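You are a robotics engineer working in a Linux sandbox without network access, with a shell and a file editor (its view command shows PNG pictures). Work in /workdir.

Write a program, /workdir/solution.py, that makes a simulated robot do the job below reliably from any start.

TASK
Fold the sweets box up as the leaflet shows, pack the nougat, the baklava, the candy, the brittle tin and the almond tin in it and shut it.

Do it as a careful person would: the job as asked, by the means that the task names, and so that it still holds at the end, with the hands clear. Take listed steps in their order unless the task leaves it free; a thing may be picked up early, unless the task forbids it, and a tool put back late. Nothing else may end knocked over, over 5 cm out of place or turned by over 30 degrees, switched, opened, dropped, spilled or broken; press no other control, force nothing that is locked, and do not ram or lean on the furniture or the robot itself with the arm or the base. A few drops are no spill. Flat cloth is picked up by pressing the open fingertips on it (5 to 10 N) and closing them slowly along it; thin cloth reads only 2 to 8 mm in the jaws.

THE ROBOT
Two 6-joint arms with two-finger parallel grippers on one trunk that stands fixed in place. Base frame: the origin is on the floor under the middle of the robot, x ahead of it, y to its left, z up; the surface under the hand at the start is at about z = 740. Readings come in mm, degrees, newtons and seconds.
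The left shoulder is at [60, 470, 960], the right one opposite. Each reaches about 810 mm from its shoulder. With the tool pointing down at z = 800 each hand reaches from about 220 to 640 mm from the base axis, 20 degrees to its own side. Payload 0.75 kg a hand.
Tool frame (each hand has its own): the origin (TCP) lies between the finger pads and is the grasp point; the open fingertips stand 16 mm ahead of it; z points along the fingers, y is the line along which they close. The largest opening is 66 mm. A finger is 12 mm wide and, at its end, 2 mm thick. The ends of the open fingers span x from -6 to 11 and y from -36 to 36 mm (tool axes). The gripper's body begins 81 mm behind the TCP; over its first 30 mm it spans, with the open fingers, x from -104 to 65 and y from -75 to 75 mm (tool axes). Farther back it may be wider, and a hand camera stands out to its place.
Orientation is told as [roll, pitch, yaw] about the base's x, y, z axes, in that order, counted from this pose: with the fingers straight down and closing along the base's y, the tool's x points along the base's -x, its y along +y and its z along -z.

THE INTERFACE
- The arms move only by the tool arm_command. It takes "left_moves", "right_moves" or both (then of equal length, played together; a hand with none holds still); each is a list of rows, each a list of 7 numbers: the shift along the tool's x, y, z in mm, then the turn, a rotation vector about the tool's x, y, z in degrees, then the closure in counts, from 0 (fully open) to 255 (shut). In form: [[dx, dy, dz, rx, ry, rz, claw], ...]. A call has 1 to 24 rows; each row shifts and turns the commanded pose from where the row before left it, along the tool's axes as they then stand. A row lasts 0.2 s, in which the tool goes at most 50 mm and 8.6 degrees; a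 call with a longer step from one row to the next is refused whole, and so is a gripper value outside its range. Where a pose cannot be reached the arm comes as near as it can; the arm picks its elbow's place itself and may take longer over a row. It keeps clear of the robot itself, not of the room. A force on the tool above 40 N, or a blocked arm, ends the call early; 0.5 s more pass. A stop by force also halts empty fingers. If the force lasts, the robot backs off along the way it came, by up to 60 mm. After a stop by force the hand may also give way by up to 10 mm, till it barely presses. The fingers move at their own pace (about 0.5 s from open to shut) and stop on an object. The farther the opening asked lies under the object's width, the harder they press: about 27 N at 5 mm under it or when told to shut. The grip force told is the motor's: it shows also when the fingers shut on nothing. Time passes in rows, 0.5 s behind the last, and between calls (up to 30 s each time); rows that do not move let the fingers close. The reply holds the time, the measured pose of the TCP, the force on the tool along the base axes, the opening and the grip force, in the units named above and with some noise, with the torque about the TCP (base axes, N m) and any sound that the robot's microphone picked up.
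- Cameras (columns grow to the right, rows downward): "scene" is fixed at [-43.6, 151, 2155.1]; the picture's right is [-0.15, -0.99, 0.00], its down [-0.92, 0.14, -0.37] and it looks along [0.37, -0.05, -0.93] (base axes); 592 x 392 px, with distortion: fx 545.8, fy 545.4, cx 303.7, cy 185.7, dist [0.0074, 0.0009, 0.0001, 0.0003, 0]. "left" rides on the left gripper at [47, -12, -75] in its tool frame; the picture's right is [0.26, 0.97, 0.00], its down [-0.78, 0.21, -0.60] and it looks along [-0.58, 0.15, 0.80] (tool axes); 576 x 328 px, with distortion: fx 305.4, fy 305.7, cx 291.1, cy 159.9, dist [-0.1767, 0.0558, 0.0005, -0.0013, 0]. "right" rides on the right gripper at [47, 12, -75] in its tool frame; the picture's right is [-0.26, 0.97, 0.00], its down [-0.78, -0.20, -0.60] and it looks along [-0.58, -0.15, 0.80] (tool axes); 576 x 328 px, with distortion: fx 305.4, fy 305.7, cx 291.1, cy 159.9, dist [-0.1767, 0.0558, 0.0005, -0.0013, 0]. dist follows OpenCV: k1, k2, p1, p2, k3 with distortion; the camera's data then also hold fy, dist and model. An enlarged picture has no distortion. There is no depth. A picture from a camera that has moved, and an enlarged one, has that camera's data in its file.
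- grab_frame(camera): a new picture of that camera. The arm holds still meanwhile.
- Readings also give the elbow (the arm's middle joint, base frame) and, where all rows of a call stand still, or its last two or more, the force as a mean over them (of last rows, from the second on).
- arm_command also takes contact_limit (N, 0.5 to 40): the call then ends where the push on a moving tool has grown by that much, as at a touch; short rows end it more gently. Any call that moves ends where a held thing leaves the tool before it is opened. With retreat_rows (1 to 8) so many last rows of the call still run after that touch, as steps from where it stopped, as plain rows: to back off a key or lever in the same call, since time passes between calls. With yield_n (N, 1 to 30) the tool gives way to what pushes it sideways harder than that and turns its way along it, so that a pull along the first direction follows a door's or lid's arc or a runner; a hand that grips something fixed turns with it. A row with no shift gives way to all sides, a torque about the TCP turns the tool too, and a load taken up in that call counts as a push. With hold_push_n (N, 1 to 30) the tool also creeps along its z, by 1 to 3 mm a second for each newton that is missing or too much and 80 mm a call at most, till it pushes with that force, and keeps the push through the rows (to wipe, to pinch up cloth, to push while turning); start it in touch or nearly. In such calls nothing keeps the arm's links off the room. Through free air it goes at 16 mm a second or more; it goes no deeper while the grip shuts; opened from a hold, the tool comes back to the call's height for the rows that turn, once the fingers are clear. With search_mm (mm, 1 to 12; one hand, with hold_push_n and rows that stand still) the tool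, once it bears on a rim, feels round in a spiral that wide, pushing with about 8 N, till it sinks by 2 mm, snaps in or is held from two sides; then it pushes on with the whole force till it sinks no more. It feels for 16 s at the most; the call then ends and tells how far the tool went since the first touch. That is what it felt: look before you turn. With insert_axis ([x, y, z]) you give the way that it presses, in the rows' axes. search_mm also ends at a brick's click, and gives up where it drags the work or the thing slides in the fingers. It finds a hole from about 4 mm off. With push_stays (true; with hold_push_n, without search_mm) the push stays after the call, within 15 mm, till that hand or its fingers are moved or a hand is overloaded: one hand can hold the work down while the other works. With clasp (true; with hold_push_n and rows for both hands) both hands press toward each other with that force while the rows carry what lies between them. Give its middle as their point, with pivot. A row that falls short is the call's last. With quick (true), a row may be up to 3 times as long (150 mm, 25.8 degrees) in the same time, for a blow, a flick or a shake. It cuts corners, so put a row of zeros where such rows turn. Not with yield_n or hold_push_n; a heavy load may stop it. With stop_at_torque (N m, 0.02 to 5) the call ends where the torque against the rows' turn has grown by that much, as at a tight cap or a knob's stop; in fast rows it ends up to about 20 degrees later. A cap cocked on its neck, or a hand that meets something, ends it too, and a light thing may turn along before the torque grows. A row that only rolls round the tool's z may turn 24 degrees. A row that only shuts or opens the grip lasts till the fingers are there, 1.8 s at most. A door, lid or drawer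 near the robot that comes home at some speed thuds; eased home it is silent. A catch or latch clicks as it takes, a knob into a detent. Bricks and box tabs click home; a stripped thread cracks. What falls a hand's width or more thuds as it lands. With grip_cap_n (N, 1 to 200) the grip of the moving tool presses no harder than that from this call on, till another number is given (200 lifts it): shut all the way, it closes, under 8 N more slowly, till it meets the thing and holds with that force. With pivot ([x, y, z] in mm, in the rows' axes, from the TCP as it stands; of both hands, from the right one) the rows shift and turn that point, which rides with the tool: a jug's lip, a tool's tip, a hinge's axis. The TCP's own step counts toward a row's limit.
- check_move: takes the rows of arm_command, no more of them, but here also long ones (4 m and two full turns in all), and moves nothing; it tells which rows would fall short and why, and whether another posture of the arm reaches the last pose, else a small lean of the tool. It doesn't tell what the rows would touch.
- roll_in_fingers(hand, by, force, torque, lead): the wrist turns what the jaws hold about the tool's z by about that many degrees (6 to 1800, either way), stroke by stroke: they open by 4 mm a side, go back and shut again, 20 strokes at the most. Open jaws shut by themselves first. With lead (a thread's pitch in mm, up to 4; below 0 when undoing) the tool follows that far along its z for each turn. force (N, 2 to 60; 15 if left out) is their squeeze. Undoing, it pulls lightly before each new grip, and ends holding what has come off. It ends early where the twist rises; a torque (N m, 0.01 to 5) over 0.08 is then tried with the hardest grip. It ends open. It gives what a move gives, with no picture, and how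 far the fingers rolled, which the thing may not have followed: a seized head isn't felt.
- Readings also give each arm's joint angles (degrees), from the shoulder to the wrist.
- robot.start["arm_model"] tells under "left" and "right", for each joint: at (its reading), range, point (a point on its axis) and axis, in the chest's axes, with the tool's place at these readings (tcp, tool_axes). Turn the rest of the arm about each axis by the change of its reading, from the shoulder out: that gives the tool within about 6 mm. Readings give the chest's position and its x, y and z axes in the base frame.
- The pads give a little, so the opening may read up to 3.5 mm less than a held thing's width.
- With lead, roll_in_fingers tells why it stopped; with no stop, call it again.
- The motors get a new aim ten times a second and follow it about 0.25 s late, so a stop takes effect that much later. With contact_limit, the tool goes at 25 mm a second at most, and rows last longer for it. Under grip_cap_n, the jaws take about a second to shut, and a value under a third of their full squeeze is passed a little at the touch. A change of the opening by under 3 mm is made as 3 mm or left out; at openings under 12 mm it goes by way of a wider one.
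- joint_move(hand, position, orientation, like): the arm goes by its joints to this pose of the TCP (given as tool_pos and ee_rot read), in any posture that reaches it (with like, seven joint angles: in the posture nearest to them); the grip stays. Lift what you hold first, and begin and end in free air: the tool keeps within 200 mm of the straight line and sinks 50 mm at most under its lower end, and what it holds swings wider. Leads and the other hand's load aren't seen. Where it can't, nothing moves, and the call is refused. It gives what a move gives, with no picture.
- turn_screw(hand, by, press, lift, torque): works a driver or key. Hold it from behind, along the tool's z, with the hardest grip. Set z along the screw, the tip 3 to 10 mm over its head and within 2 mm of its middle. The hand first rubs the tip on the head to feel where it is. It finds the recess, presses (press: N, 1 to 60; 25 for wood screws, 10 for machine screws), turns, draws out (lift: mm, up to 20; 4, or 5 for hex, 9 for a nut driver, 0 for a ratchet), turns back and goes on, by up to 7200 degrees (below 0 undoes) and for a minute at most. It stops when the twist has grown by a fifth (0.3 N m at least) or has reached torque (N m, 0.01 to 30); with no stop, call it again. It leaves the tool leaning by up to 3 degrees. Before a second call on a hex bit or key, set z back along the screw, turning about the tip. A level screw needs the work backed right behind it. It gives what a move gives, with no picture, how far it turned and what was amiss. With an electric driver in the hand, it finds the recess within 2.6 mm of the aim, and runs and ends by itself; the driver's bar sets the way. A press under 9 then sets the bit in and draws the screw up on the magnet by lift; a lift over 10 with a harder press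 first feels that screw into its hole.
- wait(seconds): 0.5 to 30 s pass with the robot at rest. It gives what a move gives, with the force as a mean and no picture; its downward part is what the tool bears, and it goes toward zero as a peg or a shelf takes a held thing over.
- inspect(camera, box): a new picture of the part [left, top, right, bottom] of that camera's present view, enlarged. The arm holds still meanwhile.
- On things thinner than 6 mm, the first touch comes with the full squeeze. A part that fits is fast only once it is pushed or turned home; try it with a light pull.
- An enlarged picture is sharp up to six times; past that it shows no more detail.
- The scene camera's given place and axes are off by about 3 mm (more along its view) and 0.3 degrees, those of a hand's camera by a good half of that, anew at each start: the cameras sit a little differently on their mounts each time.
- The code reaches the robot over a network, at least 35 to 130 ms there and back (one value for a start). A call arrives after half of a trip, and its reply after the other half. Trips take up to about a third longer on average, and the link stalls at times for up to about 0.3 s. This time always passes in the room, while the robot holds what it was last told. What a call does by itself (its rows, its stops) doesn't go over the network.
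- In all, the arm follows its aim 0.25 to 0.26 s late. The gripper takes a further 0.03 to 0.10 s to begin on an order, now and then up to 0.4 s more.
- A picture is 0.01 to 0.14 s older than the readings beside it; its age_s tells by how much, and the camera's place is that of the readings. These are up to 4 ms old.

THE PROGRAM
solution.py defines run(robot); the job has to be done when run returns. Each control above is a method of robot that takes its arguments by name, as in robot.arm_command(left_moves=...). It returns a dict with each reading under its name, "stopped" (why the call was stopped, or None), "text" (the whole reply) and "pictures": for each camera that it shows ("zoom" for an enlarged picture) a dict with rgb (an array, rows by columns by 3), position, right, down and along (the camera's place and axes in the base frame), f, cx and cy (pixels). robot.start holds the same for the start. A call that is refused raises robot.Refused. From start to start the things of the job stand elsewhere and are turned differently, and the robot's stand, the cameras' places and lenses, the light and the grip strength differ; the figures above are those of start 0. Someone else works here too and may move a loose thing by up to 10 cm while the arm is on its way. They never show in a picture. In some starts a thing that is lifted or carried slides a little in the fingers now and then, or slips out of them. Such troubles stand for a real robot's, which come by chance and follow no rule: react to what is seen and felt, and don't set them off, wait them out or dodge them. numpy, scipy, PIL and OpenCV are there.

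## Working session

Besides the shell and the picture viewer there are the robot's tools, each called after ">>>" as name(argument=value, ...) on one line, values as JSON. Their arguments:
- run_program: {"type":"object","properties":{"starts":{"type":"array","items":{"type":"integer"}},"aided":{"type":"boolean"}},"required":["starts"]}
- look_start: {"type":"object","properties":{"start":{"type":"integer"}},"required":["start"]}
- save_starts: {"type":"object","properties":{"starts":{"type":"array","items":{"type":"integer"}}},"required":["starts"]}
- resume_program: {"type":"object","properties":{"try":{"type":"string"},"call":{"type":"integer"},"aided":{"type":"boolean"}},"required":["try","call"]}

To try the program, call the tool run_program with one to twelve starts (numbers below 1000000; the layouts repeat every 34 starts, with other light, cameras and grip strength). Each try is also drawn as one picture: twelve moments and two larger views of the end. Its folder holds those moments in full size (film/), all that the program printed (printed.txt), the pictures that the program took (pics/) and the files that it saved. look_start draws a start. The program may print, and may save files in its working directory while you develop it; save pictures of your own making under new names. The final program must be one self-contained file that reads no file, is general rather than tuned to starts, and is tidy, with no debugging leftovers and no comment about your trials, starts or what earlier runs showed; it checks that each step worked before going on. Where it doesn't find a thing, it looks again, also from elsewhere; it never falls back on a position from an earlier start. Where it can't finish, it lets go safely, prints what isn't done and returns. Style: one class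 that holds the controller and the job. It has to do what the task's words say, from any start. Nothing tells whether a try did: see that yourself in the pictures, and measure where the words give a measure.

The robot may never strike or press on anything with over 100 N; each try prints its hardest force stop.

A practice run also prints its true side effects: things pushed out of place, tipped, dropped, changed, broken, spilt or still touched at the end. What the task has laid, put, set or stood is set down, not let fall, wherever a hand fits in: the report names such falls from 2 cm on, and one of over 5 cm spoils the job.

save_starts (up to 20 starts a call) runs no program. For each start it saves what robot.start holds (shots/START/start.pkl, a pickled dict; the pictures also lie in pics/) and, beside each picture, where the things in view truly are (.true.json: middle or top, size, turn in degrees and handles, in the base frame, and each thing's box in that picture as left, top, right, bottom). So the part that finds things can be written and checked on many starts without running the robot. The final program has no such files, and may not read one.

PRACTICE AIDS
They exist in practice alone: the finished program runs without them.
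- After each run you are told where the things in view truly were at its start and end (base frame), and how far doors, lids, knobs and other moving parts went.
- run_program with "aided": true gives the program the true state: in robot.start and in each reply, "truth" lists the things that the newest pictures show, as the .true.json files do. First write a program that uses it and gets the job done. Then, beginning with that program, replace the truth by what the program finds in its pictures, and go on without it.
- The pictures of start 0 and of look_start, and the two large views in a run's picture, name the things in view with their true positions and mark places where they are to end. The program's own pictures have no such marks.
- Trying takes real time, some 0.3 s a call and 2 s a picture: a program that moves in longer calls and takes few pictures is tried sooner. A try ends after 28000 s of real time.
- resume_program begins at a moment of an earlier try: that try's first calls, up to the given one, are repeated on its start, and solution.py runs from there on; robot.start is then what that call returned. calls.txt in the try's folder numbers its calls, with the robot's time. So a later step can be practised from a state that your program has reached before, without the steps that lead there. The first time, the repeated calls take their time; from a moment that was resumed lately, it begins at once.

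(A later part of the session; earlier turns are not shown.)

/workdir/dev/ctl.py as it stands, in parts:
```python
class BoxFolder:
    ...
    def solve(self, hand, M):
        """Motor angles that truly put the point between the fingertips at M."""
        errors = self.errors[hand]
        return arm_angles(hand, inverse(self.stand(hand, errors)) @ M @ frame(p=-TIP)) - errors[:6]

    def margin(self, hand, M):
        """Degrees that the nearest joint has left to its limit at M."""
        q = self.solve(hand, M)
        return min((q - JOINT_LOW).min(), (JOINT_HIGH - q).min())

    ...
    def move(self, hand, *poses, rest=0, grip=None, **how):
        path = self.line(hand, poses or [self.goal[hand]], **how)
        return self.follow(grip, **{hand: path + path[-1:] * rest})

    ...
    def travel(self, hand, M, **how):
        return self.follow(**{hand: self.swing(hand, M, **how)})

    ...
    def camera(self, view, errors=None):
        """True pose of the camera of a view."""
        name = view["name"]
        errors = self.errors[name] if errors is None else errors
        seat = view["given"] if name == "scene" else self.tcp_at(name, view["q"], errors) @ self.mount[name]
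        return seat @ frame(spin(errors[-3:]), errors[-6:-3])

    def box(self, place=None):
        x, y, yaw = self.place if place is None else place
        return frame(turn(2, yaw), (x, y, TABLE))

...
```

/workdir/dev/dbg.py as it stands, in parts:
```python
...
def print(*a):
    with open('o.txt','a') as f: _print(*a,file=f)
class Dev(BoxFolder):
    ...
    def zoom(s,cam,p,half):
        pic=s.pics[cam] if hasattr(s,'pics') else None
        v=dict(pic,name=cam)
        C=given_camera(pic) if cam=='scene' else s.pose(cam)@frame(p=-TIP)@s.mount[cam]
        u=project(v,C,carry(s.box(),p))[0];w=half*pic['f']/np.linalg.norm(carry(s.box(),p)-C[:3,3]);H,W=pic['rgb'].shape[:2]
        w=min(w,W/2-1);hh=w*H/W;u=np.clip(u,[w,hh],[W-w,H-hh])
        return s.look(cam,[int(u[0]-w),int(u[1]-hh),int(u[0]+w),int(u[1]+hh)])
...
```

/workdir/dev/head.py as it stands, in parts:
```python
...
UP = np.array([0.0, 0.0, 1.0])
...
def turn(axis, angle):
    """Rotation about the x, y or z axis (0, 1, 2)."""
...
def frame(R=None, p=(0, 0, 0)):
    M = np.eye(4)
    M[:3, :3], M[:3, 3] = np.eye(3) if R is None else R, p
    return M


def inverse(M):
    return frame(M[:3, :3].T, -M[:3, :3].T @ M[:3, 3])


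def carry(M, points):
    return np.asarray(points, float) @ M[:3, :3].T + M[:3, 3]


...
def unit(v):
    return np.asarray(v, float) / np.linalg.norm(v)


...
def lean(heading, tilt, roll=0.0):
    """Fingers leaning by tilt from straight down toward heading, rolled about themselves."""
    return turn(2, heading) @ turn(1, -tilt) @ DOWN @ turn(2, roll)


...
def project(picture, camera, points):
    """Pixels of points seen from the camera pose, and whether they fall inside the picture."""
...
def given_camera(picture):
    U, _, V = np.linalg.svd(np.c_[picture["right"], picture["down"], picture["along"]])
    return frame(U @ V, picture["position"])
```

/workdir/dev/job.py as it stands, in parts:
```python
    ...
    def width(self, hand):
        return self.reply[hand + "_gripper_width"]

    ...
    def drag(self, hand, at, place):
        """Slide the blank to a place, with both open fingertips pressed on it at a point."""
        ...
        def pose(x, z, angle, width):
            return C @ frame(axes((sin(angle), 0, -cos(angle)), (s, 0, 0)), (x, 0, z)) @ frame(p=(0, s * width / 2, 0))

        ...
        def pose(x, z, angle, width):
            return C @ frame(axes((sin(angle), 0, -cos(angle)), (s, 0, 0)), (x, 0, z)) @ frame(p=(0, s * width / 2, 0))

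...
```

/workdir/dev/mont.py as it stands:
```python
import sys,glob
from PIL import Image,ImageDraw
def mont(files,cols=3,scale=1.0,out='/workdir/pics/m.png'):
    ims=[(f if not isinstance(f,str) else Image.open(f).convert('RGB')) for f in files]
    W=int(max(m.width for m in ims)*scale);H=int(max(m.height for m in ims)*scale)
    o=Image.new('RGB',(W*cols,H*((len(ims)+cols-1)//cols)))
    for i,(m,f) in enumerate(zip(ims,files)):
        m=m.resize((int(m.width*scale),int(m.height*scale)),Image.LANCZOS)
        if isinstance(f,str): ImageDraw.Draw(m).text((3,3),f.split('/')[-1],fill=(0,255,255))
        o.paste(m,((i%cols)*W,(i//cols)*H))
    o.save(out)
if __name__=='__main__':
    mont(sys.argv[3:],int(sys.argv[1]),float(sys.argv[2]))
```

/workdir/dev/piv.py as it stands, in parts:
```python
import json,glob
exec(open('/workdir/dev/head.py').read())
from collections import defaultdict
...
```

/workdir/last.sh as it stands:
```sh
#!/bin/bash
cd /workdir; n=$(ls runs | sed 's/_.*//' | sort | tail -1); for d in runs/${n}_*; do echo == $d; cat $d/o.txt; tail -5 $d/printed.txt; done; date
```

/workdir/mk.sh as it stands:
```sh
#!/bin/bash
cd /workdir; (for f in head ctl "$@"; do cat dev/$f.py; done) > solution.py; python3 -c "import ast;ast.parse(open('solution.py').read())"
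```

>>> resume_program(try="021_start11", call=109, aided=true)

```text
start 11: the program crashed; ended at 263 s after 28 calls; force stops 0; side effects: gift box is still touched; gift box left side is still touched; picture: runs/023_start11/film.png
truly, at the start (base frame, mm): sweets box middle [406.0, 5.0, 741.0], turned 2.0 degrees; nougat middle [379.0, 410.0, 750.0], turned -50.0 degrees; sweets box inside top [406.0, 7.0, 743.0], turned 2.0 degrees; baklava middle [578.0, 377.0, 750.0], turned 137.0 degrees; candy middle [650.0, 348.0, 750.0], turned -89.0 degrees; brittle tin middle [679.0, -324.0, 750.0], turned 46.0 degrees; almond tin middle [353.0, -310.0, 750.0], turned 44.0 degrees; sweets box left front ear middle [301.0, -109.0, 741.0], turned to -0.0 degrees (shut 90.0, open 0.0); sweets box front wall middle [410.0, -104.0, 741.0], turned to -0.0 degrees (shut 90.0, open 0.0); sweets box left side middle [297.0, 1.0, 741.0], turned to 0.0 degrees (shut 90.0, open 0.0); sweets box wall top middle [411.0, -132.0, 741.0], turned to -0.0 degrees (shut 90.0, open 0.0); sweets box inner wall middle [412.0, -160.0, 741.0], turned to -0.0 degrees (shut 90.0, open 0.0); sweets box right front ear middle [519.0, -101.0, 741.0], turned to -0.0 degrees (shut 90.0, open 0.0); sweets box left back ear middle [293.0, 110.0, 741.0], turned to 0.0 degrees (shut 90.0, open 0.0); sweets box right side middle [515.0, 9.0, 741.0], turned to 0.0 degrees (shut 90.0, open 0.0); sweets box back wall middle [402.0, 114.0, 741.0], turned to -0.0 degrees (shut 90.0, open 0.0)
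truly, at the end (base frame, mm): sweets box middle [412.0, -66.0, 742.0], turned 3.0 degrees; nougat middle [379.0, 410.0, 750.0], turned -50.0 degrees; sweets box inside top [412.0, -65.0, 743.0], turned 3.0 degrees; baklava middle [578.0, 377.0, 750.0], turned 137.0 degrees; candy middle [650.0, 348.0, 750.0], turned -89.0 degrees; brittle tin middle [679.0, -324.0, 750.0], turned 46.0 degrees; almond tin middle [353.0, -310.0, 750.0], turned 44.0 degrees; sweets box left side middle [328.0, -71.0, 767.0], turned to 90.5 degrees (shut 90.0, open 0.0); sweets box left front ear middle [335.0, -181.0, 766.0], turned to 0.1 degrees (shut 90.0, open 0.0); sweets box front wall middle [419.0, -175.0, 742.0], turned to 0.4 degrees (shut 90.0, open 0.0); sweets box wall top middle [420.0, -204.0, 742.0], turned to 0.0 degrees (shut 90.0, open 0.0); sweets box inner wall middle [422.0, -232.0, 742.0], turned to 0.0 degrees (shut 90.0, open 0.0); sweets box back wall middle [406.0, 43.0, 742.0], turned to 0.0 degrees (shut 90.0, open 0.0); sweets box right side middle [521.0, -60.0, 742.0], turned to 0.7 degrees (shut 90.0, open 0.0); sweets box right front ear middle [528.0, -169.0, 742.0], turned to 0.7 degrees (shut 90.0, open 0.0); sweets box lid flap middle [393.0, 246.0, 742.0], turned to 0.0 degrees (shut 90.0, open 0.0)
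truly, parts that move: sweets box left front ear turns from 90 (shut) to 0 (open) degrees: -0 at the start, -0 to 0.1 on the way, 0.1 at the end; sweets box front wall turns from 90 (shut) to 0 (open) degrees: -0 at the start, -0 to 0.8 on the way, 0.4 at the end; sweets box left side turns from 90 (shut) to 0 (open) degrees: 0 at the start, 0 to 117.1 on the way, 90.5 at the end; sweets box wall top turns from 90 (shut) to 0 (open) degrees: -0 at the start, -0.1 to -0 on the way, 0 at the end; sweets box inner wall turns from 90 (shut) to 0 (open) degrees: -0 at the start, -0 to -0 on the way, 0 at the end; sweets box right front ear turns from 90 (shut) to 0 (open) degrees: -0 at the start, -0 to 0.9 on the way, 0.7 at the end; sweets box left back ear turns from 90 (shut) to 0 (open) degrees: 0 at the start, 0 to 0.2 on the way, 0.2 at the end; sweets box right side turns from 90 (shut) to 0 (open) degrees: 0 at the start, 0 to 0.8 on the way, 0.7 at the end
Traceback (most recent call last):
  File "solution.py", line 707, in run
    try: exp(s)
         ~~~^^^
  File "solution.py", line 733, in exp
    s.fork(h,name,-55,50,roll,hold);truth_place(s)
    ~~~~~~^^^^^^^^^^^^^^^^^^^^^^^^^
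  File "solution.py", line 653, in fork
    self.move(hand, pose(-2, CARD + 1.5, roll, 3), force=(0, 0, -press), step=5, rest=1)
    ~~~~~~~~~^^^^^^^^^^^^^^^^^^^^^^^^^^^^^^^^^^^^^^^^^^^^^^^^^^^^^^^^^^^^^^^^^^^^^^^^^^^
  File "solution.py", line 335, in move
    return self.follow(grip, **{hand: path + path[-1:] * rest})
           ~~~~~~~~~~~^^^^^^^^^^^^^^^^^^^^^^^^^^^^^^^^^^^^^^^^^
  File "solution.py", line 303, in follow
    rows = {h: self.rows_along(h, path + path[-1:] * (length - len(path))) for h, path in paths.items()}
               ~~~~~~~~~~~~~~~^^^^^^^^^^^^^^^^^^^^^^^^^^^^^^^^^^^^^^^^^^^^
  File "solution.py", line 292, in rows_along
    target = self.aim_for(hand, q, sense, force)
  File "solution.py", line 280, in aim_for
    raise Failed(f"the {hand} hand cannot reach where it has to go {q}")
<run_path>.Failed: the right hand cannot reach where it has to go [ 37.   72.1  43.9  29.4 109.3 -56.4]
```

```bash
cd /workdir && ./last.sh;  d=$(ls -d runs/* | tail -1); python3 dev/mont.py 4 0.6 $d/pics/*zoom.png
```

```text
== runs/023_start11
113 shut tip [-87.5 -54.    3.3] e [-5.5  1.   0.3] F [-1.7 -1.2 15.6] w 1.9 | 412 -65 742 4.0  side-=90.5
114 roll 33.3 32.9 tip [-82.5 -53.9   4.5] e [ 0.7  1.1 -0.9] F [-6.9 -1.6 10.2] w 2.1 | 416 -62 741 5.0  side-=117.1
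116 back tip [-84.3 -54.6   5.1] e [-0.8  0.4  0.6] F [2.6 1.3 0.5] w 1.9 | 416 -66 743 3.0 1 side-=89.9 front=0.8 back=-1.2 side+=0.8 fear+=0.9
118 free tip [-98.8 -53.5  62.1] e [-0.3  1.5  0.1] F [-0.1  0.  -1.6] w 44.5 | 416 -66 741 3.0  side-=65.0 front=0.8 side+=0.8
123 shut tip [-89.4 -52.4   3.1] e [-7.4  2.6  0.1] F [-2.2 -0.1 17.5] w 2.7 | 409 -65 742 4.0  side-=88.5 side+=0.8 fear+=0.8
124 roll 33.5 5.6 tip [-84.4 -52.2   4.6] e [-1.2  2.8 -0.7] F [-7.1 -2.5 11.9] w 2.9 | 413 -63 741 5.0  side-=116.3 side+=0.8 fear+=0.8
126 held tip [-83.9 -52.1   4.7] e [-0.7  2.9 -0.6] F [-7.3 -1.4 11.7] w 2.9 | 413 -63 741 5.0  side-=116.5 side+=0.8 fear+=0.8
127 held tip [-83.4 -52.4   4.8] e [-0.1  2.6 -0.5] F [-6.2 -1.1 12. ] w 2.9 | 414 -63 741 5.0  side-=116.6 side+=0.8 fear+=0.8
128 back tip [-83.2 -54.6   4.9] e [0.3 0.4 0.4] F [ 2.6  2.1 -0.2] w 2.7 | 416 -68 742 3.0  side-=88.6 side+=0.8 fear+=0.7
130 free tip [-99.8 -53.8  62.2] e [-1.3  1.2  0.2] F [-0.1 -0.5 -2.6] w 44.5 | 416 -68 742 3.0  side-=68.5 side+=0.8
137 shut tip [-86.4 -52.8   3.5] e [-4.4  2.2  0.5] F [-1.7  1.8 16.7] w 1.9 | 412 -66 742 3.0  side-=90.5 side+=0.7 fear+=0.7
MARK end call 137 t 262.6
  File "solution.py", line 292, in rows_along
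    target = self.aim_for(hand, q, sense, force)
  File "solution.py", line 280, in aim_for
    raise Failed(f"the {hand} hand cannot reach where it has to go {q}")
<run_path>.Failed: the right hand cannot reach where it has to go [ 37.   72.1  43.9  29.4 109.3 -56.4]
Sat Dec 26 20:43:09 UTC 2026
```

View /workdir/pics/m.png

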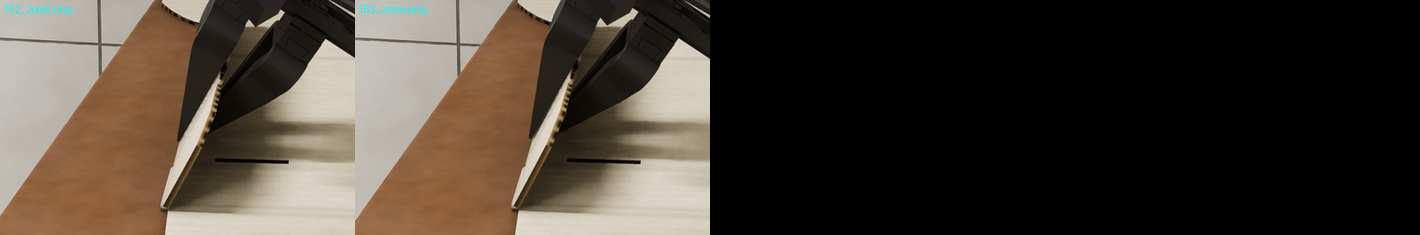

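```bash
cd /workdir && cat > dev/e1.py <<'E'
STATE='019_start11/drag.pkl'
def exp(s):
    V=[]
    s.move('right',frame(p=60*UP)@s.goal['right'])
    c=given_camera(s.pics['scene'])[:3,3];print(c)
    p=np.array([400,-150,800.]);d=unit(p+(0,0,100)-c);hd=np.degrees(np.arctan2(d[1],d[0]));print(d,hd)
    for R,w in((lean(hd,-20,0),66),(lean(hd,-20,90),66),(lean(hd,-20,180),0)):
        M=frame(R,p)
        if s.margin('right',M)<0: print('skip',s.solve('right',M));M=M@frame(turn(2,25))
        s.travel('right',M,opening=w);s.move('right',rest=2)
        v=s.zoom('scene',carry(inverse(s.box())@M,(0,0,-120)),290);V.append((v,s.camera(v),s.pose('right'),s.width('right')))
    pickle.dump(V,open('V.pkl','wb'))
E
./mk.sh job dbg e1
```

```text
(no output)
```

>>> resume_program(try="019_start11", call=45)

```text
start 11: the program ran to its end; ended at 85 s after 10 calls; force stops 0; side effects: none; picture: runs/024_start11/film.png
truly, at the start (base frame, mm): sweets box middle [406.0, 5.0, 741.0], turned 2.0 degrees; nougat middle [379.0, 410.0, 750.0], turned -50.0 degrees; sweets box inside top [406.0, 7.0, 743.0], turned 2.0 degrees; baklava middle [578.0, 377.0, 750.0], turned 137.0 degrees; candy middle [650.0, 348.0, 750.0], turned -89.0 degrees; brittle tin middle [679.0, -324.0, 750.0], turned 46.0 degrees; almond tin middle [353.0, -310.0, 750.0], turned 44.0 degrees; sweets box left front ear middle [301.0, -109.0, 741.0], turned to -0.0 degrees (shut 90.0, open 0.0); sweets box front wall middle [410.0, -104.0, 741.0], turned to -0.0 degrees (shut 90.0, open 0.0); sweets box left side middle [297.0, 1.0, 741.0], turned to 0.0 degrees (shut 90.0, open 0.0); sweets box wall top middle [411.0, -132.0, 741.0], turned to -0.0 degrees (shut 90.0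, open 0.0); sweets box inner wall middle [412.0, -160.0, 741.0], turned to -0.0 degrees (shut 90.0, open 0.0); sweets box right front ear middle [519.0, -101.0, 741.0], turned to -0.0 degrees (shut 90.0, open 0.0); sweets box left back ear middle [293.0, 110.0, 741.0], turned to 0.0 degrees (shut 90.0, open 0.0); sweets box right side middle [515.0, 9.0, 741.0], turned to 0.0 degrees (shut 90.0, open 0.0); sweets box back wall middle [402.0, 114.0, 741.0], turned to -0.0 degrees (shut 90.0, open 0.0)
truly, at the end (base frame, mm): sweets box middle [402.0, -70.0, 742.0], turned 3.0 degrees; nougat middle [379.0, 410.0, 750.0], turned -50.0 degrees; sweets box inside top [402.0, -69.0, 743.0], turned 3.0 degrees; baklava middle [578.0, 377.0, 750.0], turned 137.0 degrees; candy middle [650.0, 348.0, 750.0], turned -89.0 degrees; brittle tin middle [679.0, -324.0, 750.0], turned 46.0 degrees; almond tin middle [353.0, -310.0, 750.0], turned 44.0 degrees; sweets box front wall middle [408.0, -180.0, 742.0], turned to 0.0 degrees (shut 90.0, open 0.0); sweets box wall top middle [410.0, -208.0, 742.0], turned to 0.0 degrees (shut 90.0, open 0.0); sweets box inner wall middle [411.0, -236.0, 742.0], turned to 0.0 degrees (shut 90.0, open 0.0); sweets box left front ear middle [299.0, -186.0, 742.0], turned to 0.0 degrees (shut 90.0, open 0.0); sweets box right front ear middle [517.0, -174.0, 742.0], turned to 0.0 degrees (shut 90.0, open 0.0); sweets box left side middle [293.0, -77.0, 742.0], turned to 0.1 degrees (shut 90.0, open 0.0); sweets box right side middle [511.0, -64.0, 742.0], turned to 0.2 degrees (shut 90.0, open 0.0); sweets box back wall middle [396.0, 39.0, 742.0], turned to -0.0 degrees (shut 90.0, open 0.0); sweets box lid flap middle [384.0, 242.0,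 741.0], turned to 0.0 degrees (shut 90.0, open 0.0)
truly, parts that move: sweets box left front ear turns from 90 (shut) to 0 (open) degrees: -0 at the start, -0 to -0 on the way, 0 at the end; sweets box front wall turns from 90 (shut) to 0 (open) degrees: -0 at the start, -0 to -0 on the way, 0 at the end; sweets box left side turns from 90 (shut) to 0 (open) degrees: 0 at the start, 0 to 0.1 on the way, 0.1 at the end; sweets box wall top turns from 90 (shut) to 0 (open) degrees: -0 at the start, -0 to -0 on the way, 0 at the end; sweets box inner wall turns from 90 (shut) to 0 (open) degrees: -0 at the start, -0 to -0 on the way, 0 at the end; sweets box right front ear turns from 90 (shut) to 0 (open) degrees: -0 at the start, -0 to -0 on the way, 0 at the end; sweets box left back ear turns from 90 (shut) to 0 (open) degrees: 0 at the start, 0 to 0.1 on the way, 0.1 at the end; sweets box right side turns from 90 (shut) to 0 (open) degrees: 0 at the start, 0 to 0.2 on the way, 0.2 at the end
```

```bash
cd /workdir && ./last.sh; cat > dev/hm.py <<'E'
import pickle,glob
exec(open('/workdir/dev/head.py').read())
V=pickle.load(open(sorted(glob.glob('/workdir/runs/*/V.pkl'))[-1],'rb'))
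T=[]
for v,C,M,w in V:
    # rectify onto the plane through the tool axis that faces the camera best
    n=M[:3,:3].T@(C[:3,3]-M[:3,3]);ax=1 if abs(n[0])>abs(n[1]) else 0
    k=2.;a=np.arange(-130,130,1/k);h=np.arange(290,-15,-1/k)
    G=np.zeros((len(h),len(a),3));G[...,ax]=a[None];G[...,2]=-h[:,None]
    px,_=project(v,C,carry(M,G));im=cv2.remap(v['rgb'],px[...,0].astype('f4'),px[...,1].astype('f4'),cv2.INTER_CUBIC)[...,::-1]
    im=np.uint8(255*(im/255.)**0.6).copy()
    for x in range(-120,121,20): im[::4,int((x+130)*k)]=(0,255,0) if x else (0,0,255)
    for z in range(0,290,20): im[int((290-z)*k),::4]=(0,255,0) if z%100 else (0,0,255)
    cv2.putText(im,f'{"xy"[ax]} {np.round(unit(n),2)}',(5,15),0,.5,(0,255,255));T.append(im)
cv2.imwrite('/workdir/pics/m.png',np.hstack(T))
E
python3 dev/hm.py
```

```text
== runs/024_start11
[ 495.4 -921.1 1068.5]
[-0.1  1.  -0.2] 97.0527586913898
MARK end call 55 t 85.2
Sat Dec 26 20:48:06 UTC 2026
```

View /workdir/pics/m.png

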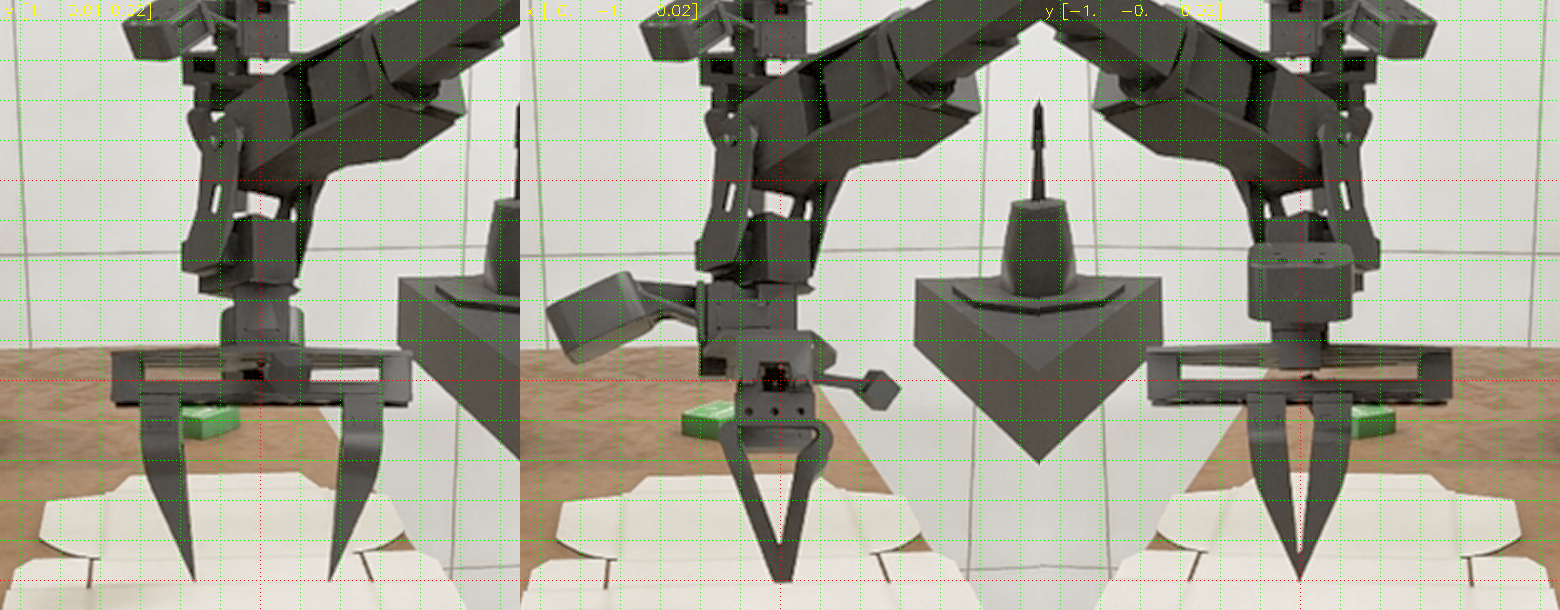

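```bash
cd /workdir && ls && ls dev runs && cat mk.sh && cat dev/head.py
```

```text
dev
last.sh
mk.sh
pics
runs
shots
solution.py
start0
dev:
base.py
cal.pkl
ctl.py
dbg.py
e1.py
fit1.py
fit2.py
fit3.py
head.py
hm.py
job.py
kin.py
lg.py
mont.py
piv.py
rect.py
rect2.py
t1.py
top.py

runs:
002_start1
003_start0
005_start0
006_start0
007_start0
008_start0
008_start11
009_start11
010_start11
011_start11
012_start11
013_start11
014_start11
015_start11
016_start11
017_start11
018_start11
019_start11
020_start11
021_start11
022_start11
023_start11
024_start11
#!/bin/bash
cd /workdir; (for f in head ctl "$@"; do cat dev/$f.py; done) > solution.py; python3 -c "import ast;ast.parse(open('solution.py').read())"
"""Fold a mailer box from its flat blank, pack five sweets in it and shut it.

Lengths are in mm, angles in degrees, forces in N.  The box frame has its origin
on the table under the middle of the floor panel, with y toward the lid.
"""
import cv2
import numpy as np
from scipy.ndimage import map_coordinates
from scipy.optimize import least_squares
from scipy.spatial.transform import Rotation

HANDS = ("left", "right")
SIDE = {"left": 1, "right": -1}
OTHER = {"left": "right", "right": "left"}
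TABLE = 740.0
CARD = 3.0
UP = np.array([0.0, 0.0, 1.0])

# The arms: links, joint senses and limits, servo stiffness, sag and friction.
SHOULDER = {h: np.array([60.0, 470.0 * SIDE[h], 960.0]) for h in HANDS}
SENSE = {"left": np.array([-1.0, 1, 1, -1, 1, -1]), "right": np.ones(6)}
UPPER_ARM, FOREARM, WRIST = np.array([59.55, 0.0, 300.0]), 300.0, 199.7
FLANGE = np.array([[0.0, 0, 1], [0, 1, 0], [-1, 0, 0]])
DOWN = np.diag([-1.0, 1.0, -1.0])
JOINT_LOW = np.array([-170.0, -100, 14, -165, 10, -170])
JOINT_HIGH = np.array([170.0, 68, 170, 165, 122, 170])
SERVO = np.radians([43.0, 265, 227, 10, 37, 10.4])
SAG = np.array([0.0, 0.21, 0.07, 1.5, 1.5, 4.0])
PLAY = np.array([0.28, 0.70, 0.52, 0.05, 0.10, 0.30])
TIP = np.array([3.0, 0.0, 16.0])
OPEN = 66.0

# The blank: for each panel its parent, a point and the axis of its crease, and its outline.
PANELS = {
    "floor": (None, None, None, [(84, -84), (84, 84), (-84, 84), (-84, -84)]),
    "front": ("floor", (0, -84), (-1, 0), [(85, -134), (85, -84), (-85, -84), (-85, -134)]),
    "rim": ("front", (0, -134), (-1, 0), [(81, -141), (81, -134), (-81, -134), (-81, -141)]),
    "inner": ("rim", (0, -141), (-1, 0), [
        (-78.2, -189.8), (-64, -189.8), (-61.8, -193), (-30.8, -193), (-28.3, -189.8), (28.3, -189.8),
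        (30.8, -193), (61.8, -193), (64, -189.8), (78.2, -189.8), (80.7, -141), (-80.7, -141)]),
    "back": ("floor", (0, 84), (1, 0), [(84, 84), (84, 134.3), (-84, 134.3), (-84, 84)]),
    "lid": ("back", (0, 134.3), (1, 0), [(80.3, 134.3), (80.3, 292.5), (-80.3, 292.5), (-80.3, 134.3)]),
    "flap": ("lid", (0, 292.5), (1, 0), [(74.7, 292.5), (63, 334.2), (-63, 334.2), (-74.7, 292.5)]),
}
for _s in (1, -1):
    for _name, _parent, _point, _axis, _outline in (
            ("side", "floor", (84, 0), (0, -_s), [(84, -81.6), (134, -81.6), (134, 81.6), (84, 81.6)]),
            ("front ear", ("side", _s), (0, -81), (-1, 0),
             [(87.5, -141.3), (122, -141.3), (131.8, -121.5), (131.8, -81.6), (87.5, -81.6)]),
            ("back ear", ("side", _s), (0, 81), (1, 0),
             [(87.5, 81.6), (131.8, 81.6), (131.8, 117.5), (122, 138), (87.5, 138)]),
            ("wing", "lid", (79.5, 0), (0, -_s), [
                (80.3, 141), (87.6, 142.3), (96.6, 148.3), (103.5, 156), (113.2, 170.3), (121.3, 187),
                (121.3, 269.5), (80.3, 286)])):
        PANELS[_name, _s] = (_parent, (_point[0] * _s, _point[1]), _axis, [(x * _s, y) for x, y in _outline][::_s])


class Failed(Exception):
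    """A step of the job could not be done."""


def turn(axis, angle):
    """Rotation about the x, y or z axis (0, 1, 2)."""
    c, s = np.cos(np.radians(angle)), np.sin(np.radians(angle))
    i, j = (axis + 1) % 3, (axis + 2) % 3
    R = np.eye(3)
    R[i, i], R[i, j], R[j, i], R[j, j] = c, -s, s, c
    return R


def spin(vector):
    return cv2.Rodrigues(np.radians(np.asarray(vector, float)))[0]


def spin_of(R):
    return Rotation.from_matrix(R).as_rotvec(degrees=True)


def frame(R=None, p=(0, 0, 0)):
    M = np.eye(4)
    M[:3, :3], M[:3, 3] = np.eye(3) if R is None else R, p
    return M


def inverse(M):
    return frame(M[:3, :3].T, -M[:3, :3].T @ M[:3, 3])


def carry(M, points):
    return np.asarray(points, float) @ M[:3, :3].T + M[:3, 3]


def blend(A, B, t):
    R = A[:3, :3] @ spin(t * spin_of(A[:3, :3].T @ B[:3, :3]))
    return frame(R, A[:3, 3] + t * (B[:3, 3] - A[:3, 3]))


def unit(v):
    return np.asarray(v, float) / np.linalg.norm(v)


def wrap(angle):
    return (angle + 180) % 360 - 180


def lean(heading, tilt, roll=0.0):
    """Fingers leaning by tilt from straight down toward heading, rolled about themselves."""
    return turn(2, heading) @ turn(1, -tilt) @ DOWN @ turn(2, roll)


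def axes(z, y):
    """Orientation whose fingers point along z and close as nearly along y as they can."""
    z = unit(z)
    y = unit(y - z * np.dot(y, z))
    return np.c_[np.cross(y, z), y, z]


def sin(angle):
    return np.sin(np.radians(angle))


def cos(angle):
    return np.cos(np.radians(angle))


def arm_chain(hand, q):
    """Pose of the TCP, and each joint's axis and a point on it."""
    q = q * SENSE[hand]
    R1 = turn(2, q[0])
    R2 = R1 @ turn(1, q[1])
    R3 = R2 @ turn(1, q[2] - 90)
    R5 = R3 @ turn(0, q[3]) @ turn(1, q[4])
    elbow = SHOULDER[hand] + R2 @ UPPER_ARM
    wrist = elbow + FOREARM * R3[:, 0]
    axes = np.array([UP, R1[:, 1], R1[:, 1], R3[:, 0], R5[:, 1], R5[:, 0]]) * SENSE[hand][:, None]
    points = np.array([SHOULDER[hand], SHOULDER[hand], elbow, wrist, wrist, wrist])
    return frame(R5 @ turn(0, q[5]) @ FLANGE, wrist + WRIST * R5[:, 0]), axes, points


def arm_angles(hand, M):
    """Joint angles that put the TCP at M; out of reach, the elbow comes out straight."""
    R = M[:3, :3] @ FLANGE.T
    w = M[:3, 3] - WRIST * R[:, 0] - SHOULDER[hand]
    upper, d = np.linalg.norm(UPPER_ARM), np.linalg.norm(w)
    crook = np.arctan2(UPPER_ARM[0], UPPER_ARM[2])
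    at_shoulder = np.arccos(np.clip((upper ** 2 + d ** 2 - FOREARM ** 2) / (2 * upper * d), -1, 1))
    at_elbow = np.arccos(np.clip((upper ** 2 + FOREARM ** 2 - d ** 2) / (2 * upper * FOREARM), -1, 1))
    q = np.degrees([np.arctan2(w[1], w[0]), np.arccos(w[2] / d) - at_shoulder - crook, np.pi - at_elbow + crook])
    W = (turn(2, q[0]) @ turn(1, q[1] + q[2] - 90)).T @ R
    wrist = [np.arctan2(W[1, 0], -W[2, 0]), np.arccos(np.clip(W[0, 0], -1, 1)), np.arctan2(W[0, 1], W[0, 2])]
    return np.r_[q, np.degrees(wrist)] * SENSE[hand]


def joint_loads(hand, q, force):
    """Torques (N m) at the joints from the arm's weight, and from a force (x, y, z[, aside]) at the fingertips."""
    M, axes, points = arm_chain(hand, q)
    shoulder, elbow, wrist = points[1:4]
    masses = ((0.8, 0.6 * elbow + 0.4 * shoulder, 2), (0.32, 0.65 * elbow + 0.35 * wrist, 3),
              (0.41, 0.15 * elbow + 0.85 * wrist, 4), (0.12, wrist + 45 * M[:3, 2], 5),
              (0.45, carry(M, (-8, 0, -95)), 6))
    weight = np.zeros(6)
    for mass, at, joints in masses:
        weight[:joints] += (np.cross(at - points, -9.81e-3 * mass * UP) * axes).sum(1)[:joints]
    at = carry(M, TIP + (0, sum(force[3:]), 0))
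    return weight, (np.cross(at - points, force[:3]) * axes).sum(1) / 1000


def panel_frames(folds):
    """For each panel, the map from the flat blank to the box frame."""
    frames = {}
    for name, (parent, point, axis, _) in PANELS.items():
        if parent is None:
            frames[name] = np.eye(4)
        else:
            R, p = spin(np.r_[axis, 0] * folds.get(name, 0.0)), np.r_[point, CARD / 2]
            frames[name] = frames[parent] @ frame(R, p - R @ p)
    return frames


def cut_edges(spacing):
    """Points along the blank's outer cut edges, as (panel, point, outward normal)."""
    shapes = [np.float32(panel[3]) for panel in PANELS.values()]
    found = []
    for name, shape in zip(PANELS, shapes):
        for a, b in zip(shape, np.roll(shape, -1, 0)):
            length = np.linalg.norm(b - a)
            along, count = (b - a) / length, max(1, int(length / spacing))
            normal = np.array([along[1], -along[0]], float)
            for s in 2 + (np.arange(count) + 0.5) / count * (length - 4) if length > 8 else ():
                p = a + along * s
                if all(cv2.pointPolygonTest(other, tuple(p + 6 * normal), True) < -2 for other in shapes):
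                    found.append((name, np.r_[p, CARD], np.r_[normal, 0]))
    return found


def project(picture, camera, points):
    """Pixels of points seen from the camera pose, and whether they fall inside the picture."""
    X = (np.asarray(points, float) - camera[:3, 3]) @ camera[:3, :3]
    depth = np.maximum(X[..., 2], 1e-3)
    x, y = X[..., 0] / depth, X[..., 1] / depth
    r2 = np.minimum(x * x + y * y, 4)
    k1, k2, p1, p2, k3 = picture.get("dist", np.zeros(5))
    gain = 1 + r2 * (k1 + r2 * (k2 + r2 * k3))
    u = (x * gain + 2 * p1 * x * y + p2 * (r2 + 2 * x * x)) * picture["f"] + picture["cx"]
    v = (y * gain + 2 * p2 * x * y + p1 * (r2 + 2 * y * y)) * picture.get("fy", picture["f"]) + picture["cy"]
    rows, columns = picture["rgb"].shape[:2]
    return np.stack([u, v], -1), (X[..., 2] > 20) & (u > 2) & (u < columns - 3) & (v > 2) & (v < rows - 3)


def sample(image, pixels):
    return map_coordinates(image, [pixels[..., 1], pixels[..., 0]], order=1, mode="nearest")


def given_camera(picture):
    U, _, V = np.linalg.svd(np.c_[picture["right"], picture["down"], picture["along"]])
    return frame(U @ V, picture["position"])
```

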